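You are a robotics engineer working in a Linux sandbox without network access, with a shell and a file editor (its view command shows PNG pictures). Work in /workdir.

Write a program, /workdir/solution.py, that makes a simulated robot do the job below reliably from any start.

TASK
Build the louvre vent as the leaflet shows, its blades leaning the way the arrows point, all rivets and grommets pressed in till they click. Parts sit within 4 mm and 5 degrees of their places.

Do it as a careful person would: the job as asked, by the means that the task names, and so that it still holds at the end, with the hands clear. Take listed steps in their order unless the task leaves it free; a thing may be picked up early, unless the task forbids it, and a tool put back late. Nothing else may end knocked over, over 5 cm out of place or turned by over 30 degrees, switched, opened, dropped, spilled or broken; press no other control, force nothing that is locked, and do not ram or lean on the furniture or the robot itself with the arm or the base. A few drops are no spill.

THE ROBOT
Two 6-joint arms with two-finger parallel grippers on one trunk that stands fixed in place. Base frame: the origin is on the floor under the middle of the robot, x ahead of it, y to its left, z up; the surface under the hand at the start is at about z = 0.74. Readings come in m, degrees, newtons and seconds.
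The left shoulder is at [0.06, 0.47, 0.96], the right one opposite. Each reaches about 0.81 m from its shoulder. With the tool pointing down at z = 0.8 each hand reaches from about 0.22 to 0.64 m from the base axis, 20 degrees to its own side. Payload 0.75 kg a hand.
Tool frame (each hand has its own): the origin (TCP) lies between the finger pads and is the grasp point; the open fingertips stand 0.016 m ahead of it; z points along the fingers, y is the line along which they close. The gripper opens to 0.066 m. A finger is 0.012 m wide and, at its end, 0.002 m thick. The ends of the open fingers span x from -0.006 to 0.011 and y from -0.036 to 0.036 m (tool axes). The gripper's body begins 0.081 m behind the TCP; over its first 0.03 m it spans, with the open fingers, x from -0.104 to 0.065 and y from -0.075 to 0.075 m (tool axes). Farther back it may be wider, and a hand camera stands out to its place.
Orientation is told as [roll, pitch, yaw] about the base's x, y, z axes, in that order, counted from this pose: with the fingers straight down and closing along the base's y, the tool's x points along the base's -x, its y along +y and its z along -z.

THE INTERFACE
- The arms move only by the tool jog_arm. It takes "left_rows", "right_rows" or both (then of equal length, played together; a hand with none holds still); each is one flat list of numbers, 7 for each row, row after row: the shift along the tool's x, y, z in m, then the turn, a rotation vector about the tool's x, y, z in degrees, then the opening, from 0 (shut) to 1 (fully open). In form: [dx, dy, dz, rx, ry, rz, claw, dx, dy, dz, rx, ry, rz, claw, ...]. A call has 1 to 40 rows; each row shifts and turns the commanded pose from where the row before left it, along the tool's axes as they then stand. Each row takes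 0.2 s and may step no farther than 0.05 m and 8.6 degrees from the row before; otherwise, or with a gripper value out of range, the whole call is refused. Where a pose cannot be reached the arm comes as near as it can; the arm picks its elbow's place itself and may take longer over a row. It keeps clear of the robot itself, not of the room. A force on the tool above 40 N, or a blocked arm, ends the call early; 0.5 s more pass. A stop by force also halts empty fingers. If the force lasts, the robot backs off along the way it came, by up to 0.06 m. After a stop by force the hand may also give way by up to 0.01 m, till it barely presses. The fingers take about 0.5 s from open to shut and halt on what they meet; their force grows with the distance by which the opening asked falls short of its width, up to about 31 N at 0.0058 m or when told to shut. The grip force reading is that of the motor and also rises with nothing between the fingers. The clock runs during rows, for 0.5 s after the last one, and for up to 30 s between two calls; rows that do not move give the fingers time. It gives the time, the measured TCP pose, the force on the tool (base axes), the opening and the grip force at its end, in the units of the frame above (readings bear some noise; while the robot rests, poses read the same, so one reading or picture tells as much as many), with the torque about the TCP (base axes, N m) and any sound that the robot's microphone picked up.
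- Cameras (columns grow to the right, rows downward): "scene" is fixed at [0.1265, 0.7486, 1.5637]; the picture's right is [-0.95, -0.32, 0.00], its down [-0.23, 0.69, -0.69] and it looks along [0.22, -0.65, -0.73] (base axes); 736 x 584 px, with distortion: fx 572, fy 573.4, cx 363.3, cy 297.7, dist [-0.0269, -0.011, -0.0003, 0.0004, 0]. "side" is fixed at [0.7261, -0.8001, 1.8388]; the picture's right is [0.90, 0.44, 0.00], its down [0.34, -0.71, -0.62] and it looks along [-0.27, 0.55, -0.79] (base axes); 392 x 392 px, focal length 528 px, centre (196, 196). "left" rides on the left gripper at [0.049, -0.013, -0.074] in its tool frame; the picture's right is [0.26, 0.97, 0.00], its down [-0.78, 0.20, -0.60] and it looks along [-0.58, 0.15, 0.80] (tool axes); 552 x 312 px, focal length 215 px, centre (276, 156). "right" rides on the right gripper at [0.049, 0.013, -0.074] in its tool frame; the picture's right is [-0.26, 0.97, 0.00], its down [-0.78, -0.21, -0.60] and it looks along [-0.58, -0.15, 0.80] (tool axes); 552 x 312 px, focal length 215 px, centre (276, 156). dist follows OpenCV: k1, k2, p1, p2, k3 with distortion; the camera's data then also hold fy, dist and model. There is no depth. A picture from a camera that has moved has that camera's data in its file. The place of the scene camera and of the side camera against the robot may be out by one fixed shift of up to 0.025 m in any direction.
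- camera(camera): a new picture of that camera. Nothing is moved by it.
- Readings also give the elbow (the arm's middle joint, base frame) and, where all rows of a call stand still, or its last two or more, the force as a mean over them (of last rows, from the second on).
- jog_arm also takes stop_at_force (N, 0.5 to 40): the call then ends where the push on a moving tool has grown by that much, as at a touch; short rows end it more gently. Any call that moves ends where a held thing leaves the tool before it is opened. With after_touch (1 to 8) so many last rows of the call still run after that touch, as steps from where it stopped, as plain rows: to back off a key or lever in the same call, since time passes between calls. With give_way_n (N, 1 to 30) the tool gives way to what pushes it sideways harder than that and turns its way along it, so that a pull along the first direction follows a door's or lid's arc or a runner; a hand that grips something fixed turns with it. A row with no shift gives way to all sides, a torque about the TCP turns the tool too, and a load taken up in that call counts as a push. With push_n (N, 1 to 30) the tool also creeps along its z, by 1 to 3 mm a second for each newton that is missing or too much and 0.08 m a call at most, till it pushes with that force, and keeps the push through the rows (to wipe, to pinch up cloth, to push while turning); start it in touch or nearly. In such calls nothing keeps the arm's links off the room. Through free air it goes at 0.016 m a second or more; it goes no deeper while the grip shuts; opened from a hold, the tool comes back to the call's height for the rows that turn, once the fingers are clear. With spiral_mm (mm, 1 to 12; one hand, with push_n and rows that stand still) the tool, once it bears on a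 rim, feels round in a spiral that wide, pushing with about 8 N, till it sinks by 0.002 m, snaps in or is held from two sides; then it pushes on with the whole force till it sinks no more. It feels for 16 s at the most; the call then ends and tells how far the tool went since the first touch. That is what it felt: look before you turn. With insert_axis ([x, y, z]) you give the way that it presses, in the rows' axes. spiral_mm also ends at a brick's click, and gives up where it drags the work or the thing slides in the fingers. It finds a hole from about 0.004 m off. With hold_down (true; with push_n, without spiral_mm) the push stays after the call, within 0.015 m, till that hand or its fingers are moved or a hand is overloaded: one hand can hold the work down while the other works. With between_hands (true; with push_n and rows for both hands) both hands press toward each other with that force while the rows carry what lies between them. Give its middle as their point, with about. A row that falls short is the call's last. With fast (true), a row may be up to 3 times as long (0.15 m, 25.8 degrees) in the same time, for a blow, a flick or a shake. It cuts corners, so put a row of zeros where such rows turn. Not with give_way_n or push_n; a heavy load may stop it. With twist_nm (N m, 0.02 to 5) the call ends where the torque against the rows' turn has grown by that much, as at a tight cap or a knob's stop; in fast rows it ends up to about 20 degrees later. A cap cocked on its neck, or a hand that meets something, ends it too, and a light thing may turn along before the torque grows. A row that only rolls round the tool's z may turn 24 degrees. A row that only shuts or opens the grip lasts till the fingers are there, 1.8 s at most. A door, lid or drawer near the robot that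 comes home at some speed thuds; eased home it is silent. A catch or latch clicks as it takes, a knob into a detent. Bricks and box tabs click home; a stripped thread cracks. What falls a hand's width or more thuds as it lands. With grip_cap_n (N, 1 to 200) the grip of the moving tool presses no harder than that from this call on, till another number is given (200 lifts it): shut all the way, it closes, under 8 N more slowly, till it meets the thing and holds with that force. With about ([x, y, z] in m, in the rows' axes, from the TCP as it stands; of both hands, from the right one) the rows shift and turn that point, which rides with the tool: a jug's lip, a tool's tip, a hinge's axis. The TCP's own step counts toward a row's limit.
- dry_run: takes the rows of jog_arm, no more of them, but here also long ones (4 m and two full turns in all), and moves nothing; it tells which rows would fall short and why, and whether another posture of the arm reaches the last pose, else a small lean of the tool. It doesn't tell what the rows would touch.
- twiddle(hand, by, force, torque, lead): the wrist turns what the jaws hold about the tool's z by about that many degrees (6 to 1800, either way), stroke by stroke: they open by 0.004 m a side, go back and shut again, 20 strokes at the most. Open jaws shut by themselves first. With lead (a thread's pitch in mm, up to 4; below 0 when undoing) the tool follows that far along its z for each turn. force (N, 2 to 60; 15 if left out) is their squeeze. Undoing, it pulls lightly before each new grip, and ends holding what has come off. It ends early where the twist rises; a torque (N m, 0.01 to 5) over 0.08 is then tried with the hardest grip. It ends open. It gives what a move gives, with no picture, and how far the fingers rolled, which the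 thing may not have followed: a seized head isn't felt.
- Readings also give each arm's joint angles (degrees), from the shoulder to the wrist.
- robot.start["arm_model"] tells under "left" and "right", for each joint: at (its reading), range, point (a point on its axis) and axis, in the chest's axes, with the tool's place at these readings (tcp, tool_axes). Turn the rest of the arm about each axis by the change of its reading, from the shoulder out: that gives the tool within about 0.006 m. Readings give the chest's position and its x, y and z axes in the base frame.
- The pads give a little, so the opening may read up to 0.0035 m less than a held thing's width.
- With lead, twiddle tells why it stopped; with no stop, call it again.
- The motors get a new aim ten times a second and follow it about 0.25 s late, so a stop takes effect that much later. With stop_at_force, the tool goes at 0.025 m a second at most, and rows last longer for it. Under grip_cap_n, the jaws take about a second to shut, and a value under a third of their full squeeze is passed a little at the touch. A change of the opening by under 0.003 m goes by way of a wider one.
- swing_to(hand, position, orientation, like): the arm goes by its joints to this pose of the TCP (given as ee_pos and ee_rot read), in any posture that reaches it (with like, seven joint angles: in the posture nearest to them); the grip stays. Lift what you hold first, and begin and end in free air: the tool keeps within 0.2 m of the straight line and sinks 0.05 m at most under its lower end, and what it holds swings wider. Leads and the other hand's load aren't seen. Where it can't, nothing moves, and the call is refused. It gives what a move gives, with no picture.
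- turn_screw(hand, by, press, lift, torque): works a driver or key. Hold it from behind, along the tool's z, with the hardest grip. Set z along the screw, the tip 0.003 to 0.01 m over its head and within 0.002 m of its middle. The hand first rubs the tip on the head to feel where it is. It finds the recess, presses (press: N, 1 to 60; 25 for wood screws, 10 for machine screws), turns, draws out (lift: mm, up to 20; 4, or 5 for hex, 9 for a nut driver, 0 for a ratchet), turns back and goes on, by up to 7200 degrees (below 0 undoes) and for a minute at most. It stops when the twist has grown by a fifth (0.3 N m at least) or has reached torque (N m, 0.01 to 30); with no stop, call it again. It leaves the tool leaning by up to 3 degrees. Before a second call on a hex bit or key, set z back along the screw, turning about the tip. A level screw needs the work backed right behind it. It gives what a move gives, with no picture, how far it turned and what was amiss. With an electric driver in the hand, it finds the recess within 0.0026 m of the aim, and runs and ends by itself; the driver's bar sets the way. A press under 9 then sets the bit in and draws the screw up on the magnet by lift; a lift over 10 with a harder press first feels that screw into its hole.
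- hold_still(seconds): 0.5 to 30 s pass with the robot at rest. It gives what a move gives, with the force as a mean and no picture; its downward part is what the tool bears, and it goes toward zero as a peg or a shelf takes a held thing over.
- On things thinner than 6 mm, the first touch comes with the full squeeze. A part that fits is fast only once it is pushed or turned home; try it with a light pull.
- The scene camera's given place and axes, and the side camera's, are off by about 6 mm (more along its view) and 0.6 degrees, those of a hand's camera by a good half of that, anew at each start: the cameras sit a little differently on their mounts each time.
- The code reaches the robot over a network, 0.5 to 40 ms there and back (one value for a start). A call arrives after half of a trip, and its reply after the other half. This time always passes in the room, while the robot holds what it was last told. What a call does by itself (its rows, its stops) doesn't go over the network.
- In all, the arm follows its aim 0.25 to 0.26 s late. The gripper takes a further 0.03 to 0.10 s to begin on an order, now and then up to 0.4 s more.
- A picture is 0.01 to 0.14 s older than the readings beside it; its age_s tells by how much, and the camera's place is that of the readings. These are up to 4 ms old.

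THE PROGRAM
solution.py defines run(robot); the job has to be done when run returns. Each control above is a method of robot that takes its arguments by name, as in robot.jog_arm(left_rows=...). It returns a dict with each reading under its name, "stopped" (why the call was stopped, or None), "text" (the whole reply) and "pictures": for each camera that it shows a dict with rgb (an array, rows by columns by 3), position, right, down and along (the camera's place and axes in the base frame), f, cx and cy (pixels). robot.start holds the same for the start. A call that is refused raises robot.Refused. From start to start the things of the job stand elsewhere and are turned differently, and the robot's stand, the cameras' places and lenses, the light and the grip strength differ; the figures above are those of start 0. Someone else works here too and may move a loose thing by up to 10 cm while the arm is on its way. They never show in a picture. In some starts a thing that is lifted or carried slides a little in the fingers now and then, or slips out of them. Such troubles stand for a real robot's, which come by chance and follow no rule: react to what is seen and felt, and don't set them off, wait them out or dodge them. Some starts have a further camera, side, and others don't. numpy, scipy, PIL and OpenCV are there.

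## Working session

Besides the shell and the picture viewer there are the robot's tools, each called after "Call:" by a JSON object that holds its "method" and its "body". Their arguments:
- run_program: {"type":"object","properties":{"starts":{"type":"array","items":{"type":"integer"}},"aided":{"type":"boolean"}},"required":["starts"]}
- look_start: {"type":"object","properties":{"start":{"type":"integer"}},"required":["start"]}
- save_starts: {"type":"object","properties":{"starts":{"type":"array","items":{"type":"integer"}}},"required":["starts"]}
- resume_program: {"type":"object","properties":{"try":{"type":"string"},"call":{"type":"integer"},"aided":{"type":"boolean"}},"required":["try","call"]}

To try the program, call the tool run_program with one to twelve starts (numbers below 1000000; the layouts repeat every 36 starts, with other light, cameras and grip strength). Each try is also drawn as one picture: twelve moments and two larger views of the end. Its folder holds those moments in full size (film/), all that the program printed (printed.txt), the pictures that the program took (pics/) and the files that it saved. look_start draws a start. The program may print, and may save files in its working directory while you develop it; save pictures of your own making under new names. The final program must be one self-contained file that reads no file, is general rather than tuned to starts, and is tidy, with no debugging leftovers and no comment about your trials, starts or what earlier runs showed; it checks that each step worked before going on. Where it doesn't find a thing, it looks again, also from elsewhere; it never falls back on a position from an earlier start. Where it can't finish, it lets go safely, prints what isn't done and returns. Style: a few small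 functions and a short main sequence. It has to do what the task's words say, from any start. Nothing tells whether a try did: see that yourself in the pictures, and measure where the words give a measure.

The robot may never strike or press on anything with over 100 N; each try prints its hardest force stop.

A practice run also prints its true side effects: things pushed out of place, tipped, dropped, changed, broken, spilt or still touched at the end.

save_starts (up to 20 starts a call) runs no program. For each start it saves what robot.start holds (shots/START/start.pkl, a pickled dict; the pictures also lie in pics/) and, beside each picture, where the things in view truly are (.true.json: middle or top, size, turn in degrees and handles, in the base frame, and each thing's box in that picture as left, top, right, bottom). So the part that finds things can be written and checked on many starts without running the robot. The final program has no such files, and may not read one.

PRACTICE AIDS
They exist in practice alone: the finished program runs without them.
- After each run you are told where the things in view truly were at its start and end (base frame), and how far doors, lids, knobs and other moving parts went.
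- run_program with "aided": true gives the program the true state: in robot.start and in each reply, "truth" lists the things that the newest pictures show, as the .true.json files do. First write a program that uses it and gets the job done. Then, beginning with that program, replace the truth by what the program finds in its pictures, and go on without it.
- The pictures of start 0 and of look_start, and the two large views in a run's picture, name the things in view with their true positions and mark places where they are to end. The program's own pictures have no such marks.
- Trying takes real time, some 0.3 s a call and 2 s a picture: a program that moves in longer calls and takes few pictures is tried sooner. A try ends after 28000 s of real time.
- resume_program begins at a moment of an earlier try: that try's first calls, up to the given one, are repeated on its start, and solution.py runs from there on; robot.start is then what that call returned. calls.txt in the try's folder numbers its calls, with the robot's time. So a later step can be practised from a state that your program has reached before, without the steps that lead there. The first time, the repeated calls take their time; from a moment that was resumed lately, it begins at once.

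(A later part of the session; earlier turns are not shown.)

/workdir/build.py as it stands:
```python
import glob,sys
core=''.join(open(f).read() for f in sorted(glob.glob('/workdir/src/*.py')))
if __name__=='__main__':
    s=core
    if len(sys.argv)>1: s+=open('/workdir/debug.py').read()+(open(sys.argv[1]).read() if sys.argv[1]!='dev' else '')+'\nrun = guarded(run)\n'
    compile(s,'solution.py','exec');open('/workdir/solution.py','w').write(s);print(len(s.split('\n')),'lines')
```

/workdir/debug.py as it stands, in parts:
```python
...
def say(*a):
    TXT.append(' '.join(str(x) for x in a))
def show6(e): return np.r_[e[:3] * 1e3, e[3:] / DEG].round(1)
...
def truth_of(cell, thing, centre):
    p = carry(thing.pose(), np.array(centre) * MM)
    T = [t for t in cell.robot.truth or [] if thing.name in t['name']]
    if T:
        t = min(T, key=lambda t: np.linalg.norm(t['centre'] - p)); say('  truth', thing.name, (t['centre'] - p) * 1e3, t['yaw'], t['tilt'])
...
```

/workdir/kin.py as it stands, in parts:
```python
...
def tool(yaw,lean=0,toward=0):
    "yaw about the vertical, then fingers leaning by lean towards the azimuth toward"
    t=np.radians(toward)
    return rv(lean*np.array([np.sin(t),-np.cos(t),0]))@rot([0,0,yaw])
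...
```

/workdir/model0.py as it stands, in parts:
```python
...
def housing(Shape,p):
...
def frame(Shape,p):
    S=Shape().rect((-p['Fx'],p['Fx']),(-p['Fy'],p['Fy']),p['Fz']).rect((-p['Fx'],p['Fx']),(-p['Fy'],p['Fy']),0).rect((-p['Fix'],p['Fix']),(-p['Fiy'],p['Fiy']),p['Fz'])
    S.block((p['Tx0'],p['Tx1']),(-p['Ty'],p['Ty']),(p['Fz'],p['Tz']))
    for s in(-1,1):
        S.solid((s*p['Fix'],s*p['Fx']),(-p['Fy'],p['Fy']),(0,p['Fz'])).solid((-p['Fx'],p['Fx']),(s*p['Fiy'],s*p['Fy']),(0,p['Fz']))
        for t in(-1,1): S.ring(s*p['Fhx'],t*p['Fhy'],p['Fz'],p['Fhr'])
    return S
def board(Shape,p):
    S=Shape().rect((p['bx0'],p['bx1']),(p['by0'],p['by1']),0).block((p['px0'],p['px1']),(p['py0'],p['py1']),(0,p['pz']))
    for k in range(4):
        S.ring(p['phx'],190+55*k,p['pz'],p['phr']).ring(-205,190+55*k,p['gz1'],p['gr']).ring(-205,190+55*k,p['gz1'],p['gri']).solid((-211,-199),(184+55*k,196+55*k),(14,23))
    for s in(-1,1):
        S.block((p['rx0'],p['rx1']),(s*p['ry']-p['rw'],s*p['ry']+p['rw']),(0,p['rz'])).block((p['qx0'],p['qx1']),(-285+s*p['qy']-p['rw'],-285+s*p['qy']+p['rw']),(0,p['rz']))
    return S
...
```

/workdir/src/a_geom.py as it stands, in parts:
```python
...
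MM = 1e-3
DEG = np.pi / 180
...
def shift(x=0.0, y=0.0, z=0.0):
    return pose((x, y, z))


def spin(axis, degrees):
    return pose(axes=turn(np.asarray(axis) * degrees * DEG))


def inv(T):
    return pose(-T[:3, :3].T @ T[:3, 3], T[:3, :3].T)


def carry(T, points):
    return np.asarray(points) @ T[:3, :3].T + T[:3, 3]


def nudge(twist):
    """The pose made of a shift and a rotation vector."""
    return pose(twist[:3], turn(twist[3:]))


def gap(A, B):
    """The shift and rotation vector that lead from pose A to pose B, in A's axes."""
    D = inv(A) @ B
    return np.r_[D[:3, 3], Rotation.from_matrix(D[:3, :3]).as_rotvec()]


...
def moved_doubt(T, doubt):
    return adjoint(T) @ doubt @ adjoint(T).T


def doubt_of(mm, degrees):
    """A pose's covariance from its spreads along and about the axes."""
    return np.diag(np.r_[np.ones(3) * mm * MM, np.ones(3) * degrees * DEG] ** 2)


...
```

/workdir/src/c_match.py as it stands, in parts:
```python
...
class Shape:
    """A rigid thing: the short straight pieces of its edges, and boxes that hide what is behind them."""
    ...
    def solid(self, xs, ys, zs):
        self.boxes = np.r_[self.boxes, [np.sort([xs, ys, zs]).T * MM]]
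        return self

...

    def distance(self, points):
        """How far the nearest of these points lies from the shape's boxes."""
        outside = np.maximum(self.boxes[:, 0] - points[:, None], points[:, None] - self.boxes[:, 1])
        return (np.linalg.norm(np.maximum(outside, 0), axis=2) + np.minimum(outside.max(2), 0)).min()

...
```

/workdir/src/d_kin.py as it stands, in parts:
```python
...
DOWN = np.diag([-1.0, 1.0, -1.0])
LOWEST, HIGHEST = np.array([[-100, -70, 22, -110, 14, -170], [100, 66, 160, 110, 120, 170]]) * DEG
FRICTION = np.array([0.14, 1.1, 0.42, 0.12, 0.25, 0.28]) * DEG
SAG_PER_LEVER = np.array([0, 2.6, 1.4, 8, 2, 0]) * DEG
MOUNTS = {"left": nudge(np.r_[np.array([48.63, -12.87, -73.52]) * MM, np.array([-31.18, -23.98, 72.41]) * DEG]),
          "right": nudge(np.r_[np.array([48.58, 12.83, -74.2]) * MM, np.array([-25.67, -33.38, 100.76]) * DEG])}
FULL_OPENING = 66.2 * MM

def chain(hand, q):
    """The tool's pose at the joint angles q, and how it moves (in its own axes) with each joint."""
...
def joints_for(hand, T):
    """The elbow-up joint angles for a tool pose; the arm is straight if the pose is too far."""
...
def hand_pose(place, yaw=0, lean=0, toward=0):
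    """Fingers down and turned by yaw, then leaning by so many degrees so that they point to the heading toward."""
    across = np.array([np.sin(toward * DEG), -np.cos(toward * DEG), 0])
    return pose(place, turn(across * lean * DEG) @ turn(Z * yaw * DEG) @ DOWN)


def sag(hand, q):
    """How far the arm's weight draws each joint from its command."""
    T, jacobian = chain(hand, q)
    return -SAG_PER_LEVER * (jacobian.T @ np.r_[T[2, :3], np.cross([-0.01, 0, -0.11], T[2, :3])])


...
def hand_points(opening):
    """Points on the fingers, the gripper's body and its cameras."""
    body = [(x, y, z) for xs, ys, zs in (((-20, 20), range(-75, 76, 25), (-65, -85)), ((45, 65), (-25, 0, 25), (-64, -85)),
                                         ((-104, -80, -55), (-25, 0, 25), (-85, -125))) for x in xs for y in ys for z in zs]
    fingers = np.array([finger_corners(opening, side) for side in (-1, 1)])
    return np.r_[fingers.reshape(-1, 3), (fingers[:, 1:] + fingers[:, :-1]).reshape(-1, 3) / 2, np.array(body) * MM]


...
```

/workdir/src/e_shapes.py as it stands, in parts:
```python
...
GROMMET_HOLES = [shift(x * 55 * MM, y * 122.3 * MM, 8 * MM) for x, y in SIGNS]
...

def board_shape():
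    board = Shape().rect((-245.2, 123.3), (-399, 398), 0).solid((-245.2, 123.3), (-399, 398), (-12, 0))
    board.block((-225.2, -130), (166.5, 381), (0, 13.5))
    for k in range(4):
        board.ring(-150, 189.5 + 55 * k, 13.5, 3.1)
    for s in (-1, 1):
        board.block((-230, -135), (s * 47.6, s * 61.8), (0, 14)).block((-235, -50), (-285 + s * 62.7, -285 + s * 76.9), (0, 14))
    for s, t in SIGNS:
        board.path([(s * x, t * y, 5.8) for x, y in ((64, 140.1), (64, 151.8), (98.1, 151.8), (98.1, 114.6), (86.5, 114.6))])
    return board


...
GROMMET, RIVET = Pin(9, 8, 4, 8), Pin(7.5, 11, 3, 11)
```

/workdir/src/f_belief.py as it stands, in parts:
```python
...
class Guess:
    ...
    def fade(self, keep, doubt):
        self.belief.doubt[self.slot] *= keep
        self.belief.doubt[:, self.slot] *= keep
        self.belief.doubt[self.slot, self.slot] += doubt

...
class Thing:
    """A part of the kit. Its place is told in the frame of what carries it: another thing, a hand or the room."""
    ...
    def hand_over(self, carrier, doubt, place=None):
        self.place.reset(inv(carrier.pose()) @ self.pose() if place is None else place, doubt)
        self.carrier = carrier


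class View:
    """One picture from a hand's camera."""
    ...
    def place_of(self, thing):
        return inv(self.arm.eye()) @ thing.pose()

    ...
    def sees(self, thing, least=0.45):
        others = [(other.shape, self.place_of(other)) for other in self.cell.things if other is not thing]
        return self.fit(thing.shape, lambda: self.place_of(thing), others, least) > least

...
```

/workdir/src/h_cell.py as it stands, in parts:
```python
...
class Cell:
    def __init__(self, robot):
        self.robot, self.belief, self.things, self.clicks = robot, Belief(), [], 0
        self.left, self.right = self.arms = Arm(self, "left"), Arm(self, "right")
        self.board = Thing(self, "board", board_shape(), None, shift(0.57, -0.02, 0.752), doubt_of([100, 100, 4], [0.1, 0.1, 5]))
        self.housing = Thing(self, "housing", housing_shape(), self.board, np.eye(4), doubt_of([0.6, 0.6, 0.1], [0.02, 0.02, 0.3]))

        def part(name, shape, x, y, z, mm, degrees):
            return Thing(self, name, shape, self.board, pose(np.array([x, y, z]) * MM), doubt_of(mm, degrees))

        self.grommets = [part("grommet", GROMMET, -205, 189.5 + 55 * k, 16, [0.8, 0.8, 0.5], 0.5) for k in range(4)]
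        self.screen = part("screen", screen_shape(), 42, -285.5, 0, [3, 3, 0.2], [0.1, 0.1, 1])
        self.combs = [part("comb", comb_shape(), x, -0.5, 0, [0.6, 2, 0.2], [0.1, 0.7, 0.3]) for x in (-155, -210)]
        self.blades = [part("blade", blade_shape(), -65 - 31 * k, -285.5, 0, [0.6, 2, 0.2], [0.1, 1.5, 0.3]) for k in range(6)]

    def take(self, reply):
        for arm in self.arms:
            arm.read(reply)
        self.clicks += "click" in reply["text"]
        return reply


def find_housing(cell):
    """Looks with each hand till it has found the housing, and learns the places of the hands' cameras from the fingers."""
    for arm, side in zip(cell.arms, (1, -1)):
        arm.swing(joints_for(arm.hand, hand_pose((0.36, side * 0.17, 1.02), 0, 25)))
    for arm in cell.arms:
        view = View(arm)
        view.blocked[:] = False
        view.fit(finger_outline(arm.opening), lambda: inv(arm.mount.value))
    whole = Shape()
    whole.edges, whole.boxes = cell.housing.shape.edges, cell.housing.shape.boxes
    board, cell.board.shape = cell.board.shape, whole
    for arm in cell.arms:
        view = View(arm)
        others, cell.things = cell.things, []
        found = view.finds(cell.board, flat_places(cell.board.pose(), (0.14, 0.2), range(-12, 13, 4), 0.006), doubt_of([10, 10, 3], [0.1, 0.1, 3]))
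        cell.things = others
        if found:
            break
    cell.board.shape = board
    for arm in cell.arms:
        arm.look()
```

View /workdir/tmp/a.png

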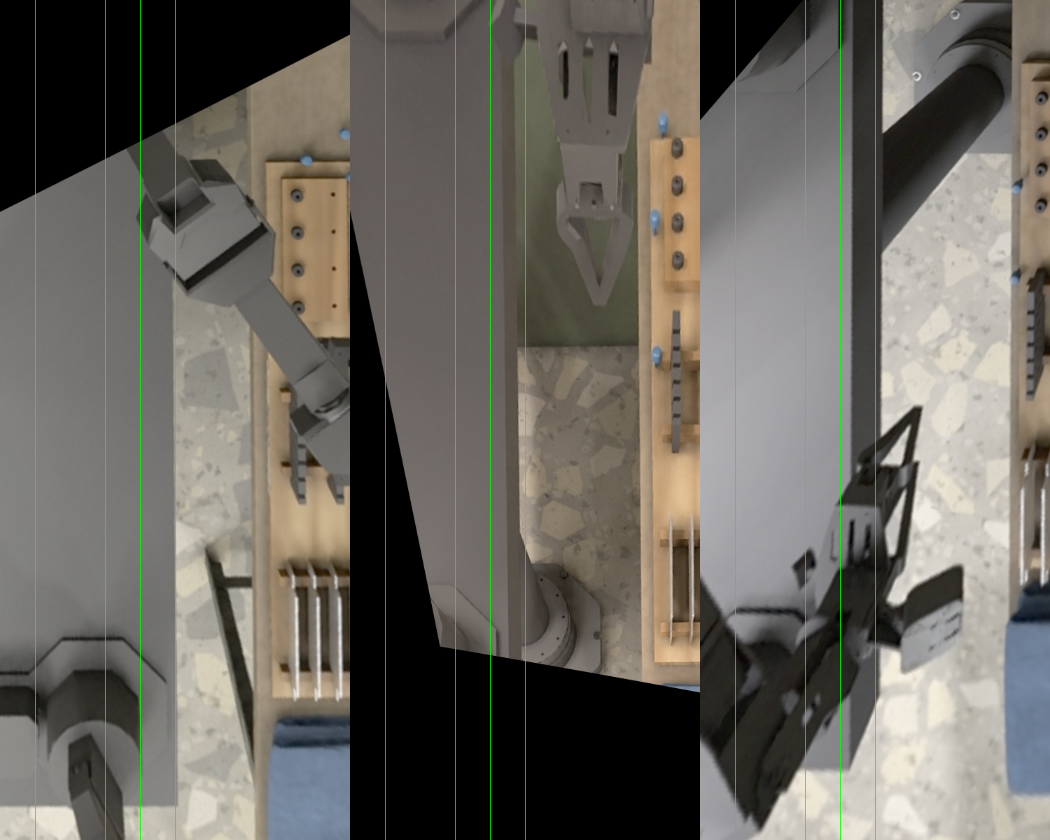

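```bash
cd /workdir
python3 - <<'E'
s=open('/workdir/src/d_kin.py').read()
s=s.replace('''SAG_PER_LEVER =''','''STIFFNESS = np.array([145, 350, 330, 70, 300, 40])
SAG_PER_LEVER =''')
s=s.replace('FULL_OPENING = 66.2 * MM','FULL_OPENING, FINGERTIP = 66.2 * MM, np.array([3.7, 0, 15]) * MM')
open('/workdir/src/d_kin.py','w').write(s)
s=open('/workdir/src/c_match.py').read()
s=s.replace('''    def distance(self, points):''','''    def surface(self):
        """Points along the edges of the shape's boxes."""
        shares = [share for share in itertools.product(np.linspace(0, 1, 5), repeat=3) if np.isin(share, (0, 1)).sum() > 1]
        return np.concatenate([low + np.array(shares) * (high - low) for low, high in self.boxes])

    def distance(self, points):''')
open('/workdir/src/c_match.py','w').write(s)
E
cat > src/g_arm.py <<'E'


# ---------------------------------------------------------------- moving an arm

class Trouble(Exception):
    """A step did not go as it should."""


def raised(T, mm):
    return shift(z=mm * MM) @ T


class Arm:
    def __init__(self, cell, hand):
        self.cell, self.hand, self.side = cell, hand, 1 if hand == "left" else -1
        self.claw, self.q, self.aim, self.held, self.bias = 1.0, None, None, None, np.zeros(6)
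        self.offsets = Guess(cell.belief, np.zeros(6), np.diag((np.array([1.2, 0.6, 0.8, 3, 1.5, 1.8]) * DEG) ** 2))
        self.flex = Guess(cell.belief, np.zeros(6), doubt_of(0.8, 0.2))
        self.mount = Guess(cell.belief, MOUNTS[hand], doubt_of(3, 0.35))
        self.read(cell.robot.start)

    def read(self, reply):
        axes = Rotation.from_euler("xyz", reply[self.hand + "_ee_rot"], degrees=True).as_matrix() @ DOWN
        self.note(pose(reply[self.hand + "_ee_pos"], axes))
        self.opening, self.force = reply[self.hand + "_opening"], np.array(reply[self.hand + "_wrist_force"])

    def note(self, T):
        """Takes a reading of the tool's pose. What was learnt of the arm's flex fades as its posture changes."""
        q = joints_for(self.hand, T)
        keep = 1 if self.q is None else np.exp(-np.abs(q - self.q) @ [2, 2, 1.5, 1, 1, 0.7])
        self.q, self.flex.value = q, self.flex.value * keep
        self.flex.fade(keep, (1 - keep ** 2) * doubt_of(0.8, 0.2))

    def pose(self, q=None):
        """Where the tool truly is when the joints read q."""
        return chain(self.hand, (self.q if q is None else q) + self.offsets.value)[0] @ nudge(self.flex.value)

    def eye(self):
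        return self.pose() @ self.mount.value

    def joints(self, T):
        return joints_for(self.hand, T @ inv(nudge(self.flex.value))) - self.offsets.value

    def margin(self, T):
        """Degrees that the joints have to spare at this pose."""
        q = self.joints(T)
        return np.minimum(q - LOWEST, HIGHEST - q).min() / DEG

    def command(self, q):
        return chain(self.hand, np.clip(q - sag(self.hand, q), LOWEST - 4 * DEG, HIGHEST + 3.7 * DEG))[0]

    def swing(self, q):
        """Goes to these joint readings through free air, and so makes the commanded pose known."""
        T = self.command(q)
        self.cell.take(self.cell.robot.swing_to(hand=self.hand, position=T[:3, 3].tolist(), like=np.insert(q / DEG, 2, 0).tolist(),
                                                orientation=Rotation.from_matrix(T[:3, :3] @ DOWN).as_euler("xyz", degrees=True).tolist()))
        self.aim, self.adrift = T, False

    def send(self, aims, **options):
        """Plays commanded poses, one a row. Tells whether they all ran."""
        rows = []
        for T in aims:
            step = gap(self.aim, T)
            for left in range(int(max(np.linalg.norm(step[:3]) / 0.047, np.linalg.norm(step[3:]) / DEG / 8.4)) + 1, 0, -1):
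                step = gap(self.aim, T) / left
                rows.append([*step[:3], *step[3:] / DEG, self.claw])
                self.aim = self.aim @ nudge(step)
        for first in range(0, len(rows), 40):
            reply = self.cell.take(self.cell.robot.jog_arm(**{self.hand + "_rows": np.ravel(rows[first:first + 40]).tolist()}, **options))
            if reply["stopped"] or "short by" in reply["text"]:
                self.aim, self.adrift = chain(self.hand, self.q)[0], True
                return False
        return True

    def follow(self, path, push=(0, 0, 0), rest=True):
        """Runs through joint readings, leading each joint by its friction and by what the push (N) needs."""
        T, jacobian = chain(self.hand, self.q)
        lead = self.bias + jacobian[:3].T @ (push @ T[:3, :3]) / STIFFNESS
        steps = np.diff([self.q, *path], axis=0) + lead - self.bias
        aims = [self.command(q + lead + FRICTION * np.clip(step / (0.05 * DEG), -1, 1)) for q, step in zip(path, steps)]
        return self.send(aims + [aims[-1]] + rest * [aims[-1], self.command(path[-1] + self.bias)])

    def line(self, start, end, speed):
        way = gap(start, end)
        count = int(max(np.linalg.norm(way[:3]), np.linalg.norm(way[3:]) / 4) / (0.2 * speed)) + 1
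        return [self.joints(start @ nudge(way * share)) for share in np.arange(1, count + 1) / count]

    def glide(self, T, speed=0.06, **options):
        return self.follow(self.line(self.pose(), T, speed), **options)

    def error(self, T, point=FINGERTIP):
        way = gap(self.pose() @ pose(point), T @ pose(point))
        return max(np.linalg.norm(way[:3]), 0.06 * np.linalg.norm(way[3:]))

    def settle(self, T, within=0.9, tries=6):
        """Corrects the pose in free air till it is within so many mm."""
        for attempt in range(tries):
            if self.error(T) < within * MM * (1 + attempt / 8):
                break
            self.glide(T)
            self.bias = np.clip(self.bias + 0.5 * (self.joints(T) - self.q), -0.6 * DEG, 0.6 * DEG)

    def room(self, T, opening=None, ignore=()):
        """The gap between the hand, with what it holds, and everything else."""
        points = hand_points(self.opening if opening is None else opening)
        if self.held:
            points = np.r_[points, carry(self.held.place.value, self.held.shape.surface())]
        return self.cell.clearance(carry(T, points), ignore)

    def travel(self, T):
        """Goes up, across and down to a pose, as low as is safe."""
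        self.cell.park(other for other in self.cell.arms if other is not self)
        start = self.pose()
        for height in max(start[2, 3], T[2, 3]) + np.arange(0, 0.2, 0.02):
            ends = [shift(z=height - end[2, 3]) @ end for end in (start, T)]
            first, last = [np.clip(self.joints(end), LOWEST, HIGHEST) for end in ends]
            count = int(np.abs((last - first) / DEG / [3, 3, 5, 7, 7, 7.5]).max() * 1.2) + 1
            across = [first + (last - first) * share for share in np.interp(np.arange(1, count + 1) / count, (0, 0.15, 0.85, 1), (0, 0.08, 0.92, 1))]
            if all(self.room(self.pose(q)) > 12 * MM for q in across[::2]):
                break
        if self.adrift:
            self.glide(ends[0])
            self.swing(first)
        path = self.line(self.pose(), ends[0], 0.1) + across + self.line(ends[1], T, 0.1)
        self.bias = self.bias * [0, 0.5, 0, 0, 0, 0]
        self.follow(np.clip(path, LOWEST - 2 * DEG, HIGHEST + 2 * DEG))
        self.parked = False

    def grip(self, width, **options):
        self.claw = float(np.clip(width / FULL_OPENING, 0, 1))
        self.send([self.aim] * 3, **options)

    def look(self, *things):
        """Takes a picture and finds the camera's place by the housing and the board. Tells whether these things are where they are thought to be."""
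        self.view = View(self)
        for landmark in sorted((self.cell.housing, self.cell.board), key=lambda thing: np.linalg.norm(self.view.place_of(thing)[:3, 3])):
            self.view.sees(landmark)
        return all([self.view.sees(thing) for thing in things])
E
python3 - <<'E'
s=open('/workdir/src/h_cell.py').read()
s=s.replace('''    def take(self, reply):''','''    def clearance(self, points, ignore=()):
        things = [thing for thing in self.things if thing not in ignore and thing.carrier not in self.arms]
        return min(thing.shape.distance(carry(inv(thing.pose()), points)) for thing in things)

    def park(self, arms):
        for arm in arms:
            if not arm.parked:
                arm.parked = True
                others = [other for other in self.arms if other is not arm and not other.parked]
                for other in others:
                    other.parked = True
                arm.travel(hand_pose((0.36, arm.side * 0.42, 0.98), -arm.side * 20, 10))
                arm.parked = True
                for other in others:
                    other.parked = False

    def take(self, reply):''')
s=s.replace('''        self.housing = Thing(''','''        self.room = Thing(self, "room", room_shape(), None, np.eye(4), np.zeros((6, 6)))
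        self.housing = Thing(''')
s=s.replace('''        arm.swing(joints_for(arm.hand, hand_pose((0.36, side * 0.17, 1.02), 0, 25)))''','''        arm.swing(joints_for(arm.hand, hand_pose((0.36, side * 0.17, 1.02), 0, 25)))
        arm.parked = False''')
open('/workdir/src/h_cell.py','w').write(s)
s=open('/workdir/src/e_shapes.py').read()
s=s.replace('''def board_shape():''','''def room_shape():
    """The table and the robot's platform with the arms' feet, in the base frame."""
    room = Shape().solid((250, 1000), (-900, 900), (700, 740)).solid((-200, 190), (-650, 650), (760, 835))
    for s in (-1, 1):
        room.solid((-40, 150), (s * 380, s * 560), (835, 1000))
    return room


def board_shape():''')
open('/workdir/src/e_shapes.py','w').write(s)
E
cat > src/i_hold.py <<'E'


# ---------------------------------------------------------------- picking up and putting down

def grasp_at(mm, depth, lean=0, yaw=0):
    """The tool's pose in a part's frame, with the fingertips so deep beyond the point mm, leaning about their closing line."""
    return hand_pose(np.array(mm) * MM, yaw, 0) @ spin(Y, -lean) @ pose(Z * depth * MM - FINGERTIP)


def rate(arm, T, opening, ignore):
    """How well the hand can take a pose: below zero it cannot."""
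    margin = min(arm.margin(T), arm.margin(raised(T, 30)))
    if margin < 0:
        return margin
    room = arm.room(T, opening, ignore) / MM
    level = abs(T[2, 1]) / DEG
    return min(margin, 6) + min(room, 6) - 0.02 * abs(arm.joints(T)[5] / DEG) / 10 if room > 0 else room


def pick(arm, thing, grasp, width, hover=15):
    target = lambda mm=0: raised(thing.pose() @ grasp, mm)
    arm.claw = (width + 13 * MM) / FULL_OPENING
    arm.travel(target(hover + 30))
    if not arm.look(thing):
        raise Trouble("lost")
    arm.settle(target(hover), 2)
    arm.look(thing)
    arm.settle(target(hover), 1.2)
    arm.glide(target(), 0.03)
    arm.settle(target())
    arm.look(thing)
    arm.settle(target())
    arm.grip(0)
    place = inv(arm.pose()) @ thing.pose()
    thing.hand_over(arm, moved_doubt(inv(place), doubt_of([1, 0.4, 1], [1, 1.5, 0.7])), place)
    arm.held = thing
E
cat > body.py <<'E'
def run(robot):
    cell=Cell(robot);find_housing(cell);say('board',cell.board.pose()[:3,3]*1e3)
    L,R=cell.arms;B=cell.board.pose;a=L
    def best(P,G,op,ig): return max((P@spin(Z,az) for az in range(0,360,15)),key=lambda T:rate(a,T@G,op,ig))
    def rel(tag,goal): say(tag,show6(gap(goal,a.held.pose())),'F',a.force,'op',round(a.opening*1e3,1),'clicks',cell.clicks)
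    t=min([t for t in robot.start['truth'] if 'rivet' in t['name']],key=lambda t:t['centre'][1])
    riv=Thing(cell,'rivet',RIVET,cell.board,pose([*(np.array(t['centre'][:2])-[.525,-.03]),.011]),doubt_of([3,3,.2],.3))
    for pin,hole,lean,G in((cell.grommets[0],lambda:cell.housing.pose()@GROMMET_HOLES[1],15,grasp_at((0,0,6),3,15)),
            (riv,lambda:B()@shift(-.15,.2445,.0135),25,grasp_at((0,0,7.5),4,25)),(cell.grommets[1],lambda:cell.housing.pose()@GROMMET_HOLES[3],25,grasp_at((0,0,6),3,25))):
        w=2*pin.shape.radius*MM
        S=inv(pin.pose())@best(pin.pose(),G,w+.013,[pin]);say('pick rate',rate(a,pin.pose()@S@G,w+.013,[pin]),a.joints(pin.pose()@S@G)/DEG)
        pick(a,pin,S@G,w);truth_of(cell,pin,(0,0,0));say('gripped',a.opening*1e3,show6(gap(inv(S@G),pin.place.value)))
        a.look(pin);a.glide(raised(a.pose(),30),.05);a.look(pin);truth_of(cell,pin,(0,0,0))
        a.held=None;S2=inv(hole())@best(hole(),G,w+.004,[pin])@inv(S);a.held=pin
        goal=lambda mm=0:raised(hole()@S2,mm);tool=lambda mm=0:goal(mm)@inv(pin.place.value);st=pin.shape.stem
        say('place',a.joints(tool())/DEG)
        a.travel(tool(40));a.look(pin);a.settle(tool(st+4),1.5);a.look(pin);rel('hover',goal());truth_of(cell,pin,(0,0,0));a.settle(tool(st+2),.6);a.look(pin);rel('hover',goal())
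        a.glide(tool(st-3),.015,rest=False);rel('in3',goal());a.look(pin);rel('seen',goal())
        a.glide(tool(0),.015,rest=False);rel('in',goal())
        c=cell.clicks
        for f in(4,8,12,16,20,25) if pin is not riv else (3,):
            a.glide(tool(0),.1,push=(0,0,-f),rest=False);rel(f'push{f}',goal())
            if cell.clicks>c:break
        a.look(pin);rel('seen',goal());truth_of(cell,pin,(0,0,0));a.glide(a.pose());a.grip(w+.008);a.held=None;pin.hand_over(cell.board,doubt_of(1,2));a.glide(raised(a.pose(),25));a.look(pin);say('end',show6(gap(goal(),pin.pose())));truth_of(cell,pin,(0,0,0))
E
python3 build.py body.py
```

```text
857 lines
```

Call:
{"method": "run_program", "body": {"starts": [15], "aided": true}}

```text
start 15: the program ran to its end; ended at 141 s after 113 calls; force stops 0; side effects: none; picture: runs/009_start15/film.png
truly, at the start (base frame, m): insect screen middle [0.567, -0.315, 0.761], turned -90.0 degrees; slotted blade comb middle [0.37, -0.03, 0.775], turned 0.0 degrees; slotted blade comb middle [0.315, -0.03, 0.775], turned 0.0 degrees; louvre blade middle [0.305, -0.315, 0.775], turned -90.0 degrees; louvre blade middle [0.336, -0.315, 0.775], turned -90.0 degrees; louvre blade middle [0.367, -0.315, 0.775], turned -90.0 degrees; louvre blade middle [0.398, -0.315, 0.775], turned -90.0 degrees; louvre blade middle [0.429, -0.315, 0.775], turned -90.0 degrees; louvre blade middle [0.46, -0.315, 0.775], turned -90.0 degrees; face frame middle [0.535, 0.255, 0.77], turned -90.0 degrees; push rivet middle [0.363, 0.115, 0.763], turned -44.0 degrees; rubber grommet middle [0.32, 0.325, 0.768], turned -90.0 degrees; push rivet middle [0.425, 0.398, 0.751], turned 91.0 degrees; rubber grommet middle [0.32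, 0.27, 0.768], turned -90.0 degrees; push rivet middle [0.325, 0.117, 0.763], turned -30.0 degrees; rubber grommet middle [0.32, 0.215, 0.768], turned -90.0 degrees
truly, at the end (base frame, m): insect screen middle [0.567, -0.315, 0.761], turned -90.0 degrees; slotted blade comb middle [0.37, -0.03, 0.775], turned 0.0 degrees; slotted blade comb middle [0.315, -0.03, 0.775], turned 0.0 degrees; louvre blade middle [0.305, -0.315, 0.775], turned -90.0 degrees; louvre blade middle [0.336, -0.315, 0.775], turned -90.0 degrees; louvre blade middle [0.367, -0.315, 0.775], turned -90.0 degrees; louvre blade middle [0.398, -0.315, 0.775], turned -90.0 degrees; louvre blade middle [0.429, -0.315, 0.775], turned -90.0 degrees; louvre blade middle [0.46, -0.315, 0.775], turned -90.0 degrees; face frame middle [0.535, 0.255, 0.77], turned -90.0 degrees; push rivet middle [0.374, 0.216, 0.765], turned 30.0 degrees; rubber grommet middle [0.32, 0.325, 0.768], turned -90.0 degrees; push rivet middle [0.425, 0.398, 0.751], turned 91.0 degrees; rubber grommet middle [0.32, 0.27, 0.768], turned -90.0 degrees; push rivet middle [0.325, 0.117, 0.763], turned -30.0 degrees; rubber grommet middle [0.58, 0.093, 0.764], turned -135.0 degrees
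calls 113 pics 38 sim 141.2 cpu 19
```

```bash
cd /workdir && cat runs/009_start15/log.txt | grep -v -e "board q" -e "housing q" | cut -c1-200
```

```text
    pic 1 l - q0.76 [ 4.2  2.2 -3.3  0.   0.1  0.1]
    pic 2 r - q0.77 [ 1.7  2.7 -0.9 -0.1 -0.1  0. ]
    pic 3 l - q0.70 [-1.2  1.2 -3.   2.5 -1.3  1.7]
board [525.2 -30.6 753.2]
pick rate 10.316842842851882 [ 52.1  22.4 119.4  -6.7  24.    8.6]
    pic 6 l grommet q0.62 [-0.4  0.6 -0.7 -0.1 -0.1 -0. ]
    pic 7 l grommet q0.62 [ 0.  -0.1 -0.7  0.  -0.  -0. ]
    pic 8 l grommet q0.65 [ 0.2 -0.1 -0.7  0.  -0.  -0. ]
  truth grommet [-1.9 54.1 -1.4] -90.0 0
gripped 16.0 [ 0.5 -0.6 -0.3 -0.1  0.  -0. ]
    pic 9 l grommet q0.49 [ 0.5 -0.2 -0.4 -0.2 -0.5  0. ]
    pic 10 l grommet q0.60 [ 0.6 -0.3 -0.5 -0.1 -0.3  0. ]
  truth grommet [ -3.2  54.8 -30.8] -90.0 0
place [ 40.2  46.5  73.6   9.1  49.6 -43.3]
    pic 11 l grommet q0.59 [ 0.2 -0.1 -0.2 -0.1 -0.1 -0. ]
    pic 12 l grommet q0.59 [ 0.  -0.   0.  -0.1  0.1 -0. ]
hover [-0.5  1.  11.2 -0.1 -0.  -0.2] F [-3.3  3.7 -0.4] op 16.0 clicks 0
  truth grommet [-153.3  122.2   -5.6] -90.0 0
    pic 13 l grommet q0.61 [ 0.  -0.  -0.  -0.1 -0.  -0. ]
hover [-0.  -0.8  9.7 -0.3 -0.2 -0.3] F [-0.1  1.  -0.9] op 16.0 clicks 0
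in3 [ 1.3 -0.6  5.6 -0.2 -0.2 -0. ] F [-6.3  4.6  1.6] op 16.0 clicks 0
    pic 14 l grommet q0.54 [ 0.1 -0.  -0.1 -0.1 -0.  -0. ]
seen [ 1.4 -0.6  5.2 -0.4 -0.2 -0.1] F [-6.3  4.6  1.6] op 16.0 clicks 0
in [ 0.6  0.1  0.8  0.1 -0.1  0. ] F [-1.7  2.   3.5] op 16.0 clicks 0
  ! call 39 t53.2 None heard: snap
push4 [ 0.5 -0.2  0.2 -0.2 -0.1 -0. ] F [ 3.2 -2.7  7.6] op 16.0 clicks 0
push8 [ 0.4 -0.1  0.2 -0.2 -0.  -0. ] F [ 3.6 -2.4  9.3] op 16.0 clicks 0
push12 [ 0.5  0.   0.2 -0.  -0.1  0.2] F [ 4.8 -3.  15.9] op 16.1 clicks 0
push16 [ 0.5  0.   0.2 -0.  -0.1  0. ] F [ 7.2 -5.4 16.7] op 16.2 clicks 0
push20 [ 0.3  0.   0.1 -0.1 -0.   0.3] F [ 4.5 -3.6 14.9] op 16.2 clicks 0
push25 [ 0.3  0.2  0.1 -0.  -0.1  0.1] F [ 8.7 -7.  19.6] op 16.2 clicks 0
    pic 15 l grommet q0.57 [ 0.1 -0.  -0.1 -0.1 -0.1  0. ]
seen [ 0.3  0.1 -0.4 -0.1 -0.2  0. ] F [ 8.7 -7.  19.6] op 16.2 clicks 0
  truth grommet [-153.3  123.6    5.8] -90.0 0
    pic 16 l grommet q0.67 [-0.2  0.2 -0.4 -0.1 -0.7  0. ]
end [-0.1 -0.2 -0.4 -0.2 -0.8 -0.2]
  truth grommet [-152.8  123.5    5.7] -90.0 0
pick rate 11.875885778860978 [ 44.6  29.  110.6  32.   22.8 -62.1]
    pic 17 l rivet q0.53 [-0.8  1.3 -0.2 -0.  -0.1 -0. ]
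    pic 18 l rivet q0.50 [ 0.   0.5 -0.3 -0.  -0.1 -0. ]
    pic 19 l rivet q0.44 [0. 0. 0. 0. 0. 0.]
  truth rivet [-1.8 -1.5 -1.8] -44.0 0
gripped 13.5 [ 0.9 -0.2 -0.2  0.  -0.2  0.4]
    pic 20 l rivet q0.45 [0. 0. 0. 0. 0. 0.]
    pic 21 l rivet q0.46 [ 0.2 -1.5  0.4 -1.1 -0.2 -0. ]
  truth rivet [-3.5  1.4 -2.2] -44.0 1
place [ 48.3  23.  122.1 -46.5  25.3  84.7]
    pic 22 l rivet q0.55 [-0.  -0.3 -0.5  0.3  0.3 -0. ]
    pic 23 l rivet q0.41 [0. 0. 0. 0. 0. 0.]
hover [ 0.2 -0.8 14.3 -0.1 -0.1  0.1] F [ 0.8 -0.9 -1. ] op 13.6 clicks 0
  truth rivet [-4.5  0.2 -0.6] 30.0 1
    pic 24 l rivet q0.41 [0. 0. 0. 0. 0. 0.]
hover [ 0.4 -0.4 12.6 -0.1 -0.   0.2] F [ 2.  -0.7 -0.4] op 13.6 clicks 0
in3 [ 0.3 -1.1  8.8 -0.1  0.2  0. ] F [ 1.8 -0.3  3.5] op 13.6 clicks 0
    pic 25 l rivet q0.42 [0. 0. 0. 0. 0. 0.]
seen [ 0.1 -1.   8.5 -0.1  0.2  0.1] F [ 1.8 -0.3  3.5] op 13.6 clicks 0
in [ 0.4 -0.8  1.1 -0.2  0.1  0.2] F [ 2.4 -0.3  2.5] op 13.6 clicks 0
push3 [ 0.5 -0.4  0.8 -0.1 -0.1 -0.3] F [ 6.6 -2.1  2.9] op 13.6 clicks 0
    pic 26 l rivet q0.40 [0. 0. 0. 0. 0. 0.]
seen [ 0.3 -0.2  0.3  0.  -0.  -0.2] F [ 6.6 -2.1  2.9] op 13.6 clicks 0
  truth rivet [-4.  -0.2 -0.5] 30.0 0
    pic 27 l rivet q0.62 [-0.8  0.9 -1.2 -0.5 -0.5  0. ]
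end [-0.3  1.5 -1.3 -0.2 -0.6 -0.4]
  truth rivet [-2.2  1.  -0.7] 30.0 0
pick rate 9.507225981002643 [ 56.1  18.7 130.5 -55.2  25.9 101.5]
    pic 28 l grommet q0.65 [-0.4  0.1 -0.6 -0.  -0.1  0. ]
    pic 29 l grommet q0.65 [ 0.3 -0.3 -0.8  0.1 -0.   0. ]
    pic 30 l grommet q0.63 [ 0.4 -0.5 -0.8  0.1  0.   0.1]
  truth grommet [-3.   0.4 -0.1] -90.0 0
gripped 16.299999999999997 [-0.3 -0.1  0.2  0.1  0.  -0.2]
    pic 31 l grommet q0.59 [ 0.7  0.2 -0.3  0.1  0.1  0. ]
    pic 32 l grommet q0.58 [ 0.5  0.1 -0.4  0.2 -0.6  0. ]
  truth grommet [-3.5  0.6  0.2] -90.0 1
place [ 35.1  56.3  56.3   4.5  43.7 -15.3]
    pic 33 l grommet q0.59 [ 0.5  0.1 -0.4  0.1 -0.5  0. ]
    pic 34 l grommet q0.60 [ 0.2  0.  -0.2  0.1 -0.1  0. ]
hover [-0.4 -0.2 12.1 -0.1  0.1  0. ] F [-0.1  0.  -0.7] op 16.3 clicks 0
  truth grommet [-4.2 -0.4  0.8] -135.0 1
    pic 35 l grommet q0.57 [ 0.1  0.  -0.1 -0.  -0.1 -0. ]
hover [-0.3  0.4  9.9  0.  -0.2  0. ] F [-4.4  3.3 -0.4] op 16.3 clicks 0
in3 [ 2.7  0.9  7.5  0.2 -0.5  0.1] F [-7.6  5.   1.2] op 16.3 clicks 0
    pic 36 l grommet q0.55 [ 0.1  0.  -0.1 -0.   0.   0. ]
seen [ 3.   0.9  7.1  0.1 -0.5  0.1] F [-7.6  5.   1.2] op 16.3 clicks 0
in [ 2.5  0.7  4.9  0.3 -0.5 -0.3] F [-6.1  5.5  4.9] op 16.3 clicks 0
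  ! call 103 t131.5 None heard: snap
push4 [ 0.6  1.   0.5  0.1 -0.3  0.2] F [ 1.  -1.6  4.2] op 16.3 clicks 0
push8 [ 0.6  1.1  0.4  0.1 -0.2 -0.1] F [-0.5  1.   8. ] op 16.3 clicks 0
push12 [ 0.5  1.1  0.3  0.1 -0.2 -0.1] F [ 4.3 -2.2 12.3] op 16.3 clicks 0
push16 [ 0.6  1.2  0.2  0.2 -0.3  0.1] F [ 7.7 -3.5 16.6] op 16.3 clicks 0
push20 [ 0.4  1.2  0.3  0.2 -0.2  0.2] F [ 6.3 -3.6 16.8] op 16.3 clicks 0
push25 [ 0.4  1.3 -0.   0.2 -0.3  0.1] F [11.7 -6.4 22. ] op 16.3 clicks 0
    pic 37 l grommet q0.59 [ 0.1  0.  -0.1  0.  -0.   0. ]
seen [ 0.8  1.  -0.1  0.2 -0.3  0.1] F [11.7 -6.4 22. ] op 16.3 clicks 0
  truth grommet [-4.8 -0.6  1.9] -135.0 0
    pic 38 l grommet q0.68 [-0.9 -0.6 -1.2  0.3 -0.6  0. ]
end [ 1.2  0.9 -0.   0.6 -1.   0.3]
  truth grommet [-4.1 -0.2  1.8] -135.0 0
```

```bash
cd /workdir && ls && wc -l src/* && cat build.py
```

```text
P.pkl
arm0.py
ba0.pkl
ba0.py
ba1.py
body.py
build.py
cams34.pkl
crop.py
debug.py
dev.py
dv.py
fing.py
geo.py
kin.py
loc6.pkl
model0.py
mont.py
pics
runs
shots
show.py
solution.py
src
start0
t1.py
t2.py
t3.py
t4.py
t5.py
t6.py
t7.py
t8.py
t9.py
tmp
truth.py
v34
   77 src/a_geom.py
  165 src/c_match.py
   83 src/d_kin.py
  107 src/e_shapes.py
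  113 src/f_belief.py
  138 src/g_arm.py
   65 src/h_cell.py
   36 src/i_hold.py
  784 total
import glob,sys
core=''.join(open(f).read() for f in sorted(glob.glob('/workdir/src/*.py')))
if __name__=='__main__':
    s=core
    if len(sys.argv)>1: s+=open('/workdir/debug.py').read()+(open(sys.argv[1]).read() if sys.argv[1]!='dev' else '')+'\nrun = guarded(run)\n'
    compile(s,'solution.py','exec');open('/workdir/solution.py','w').write(s);print(len(s.split('\n')),'lines')
```

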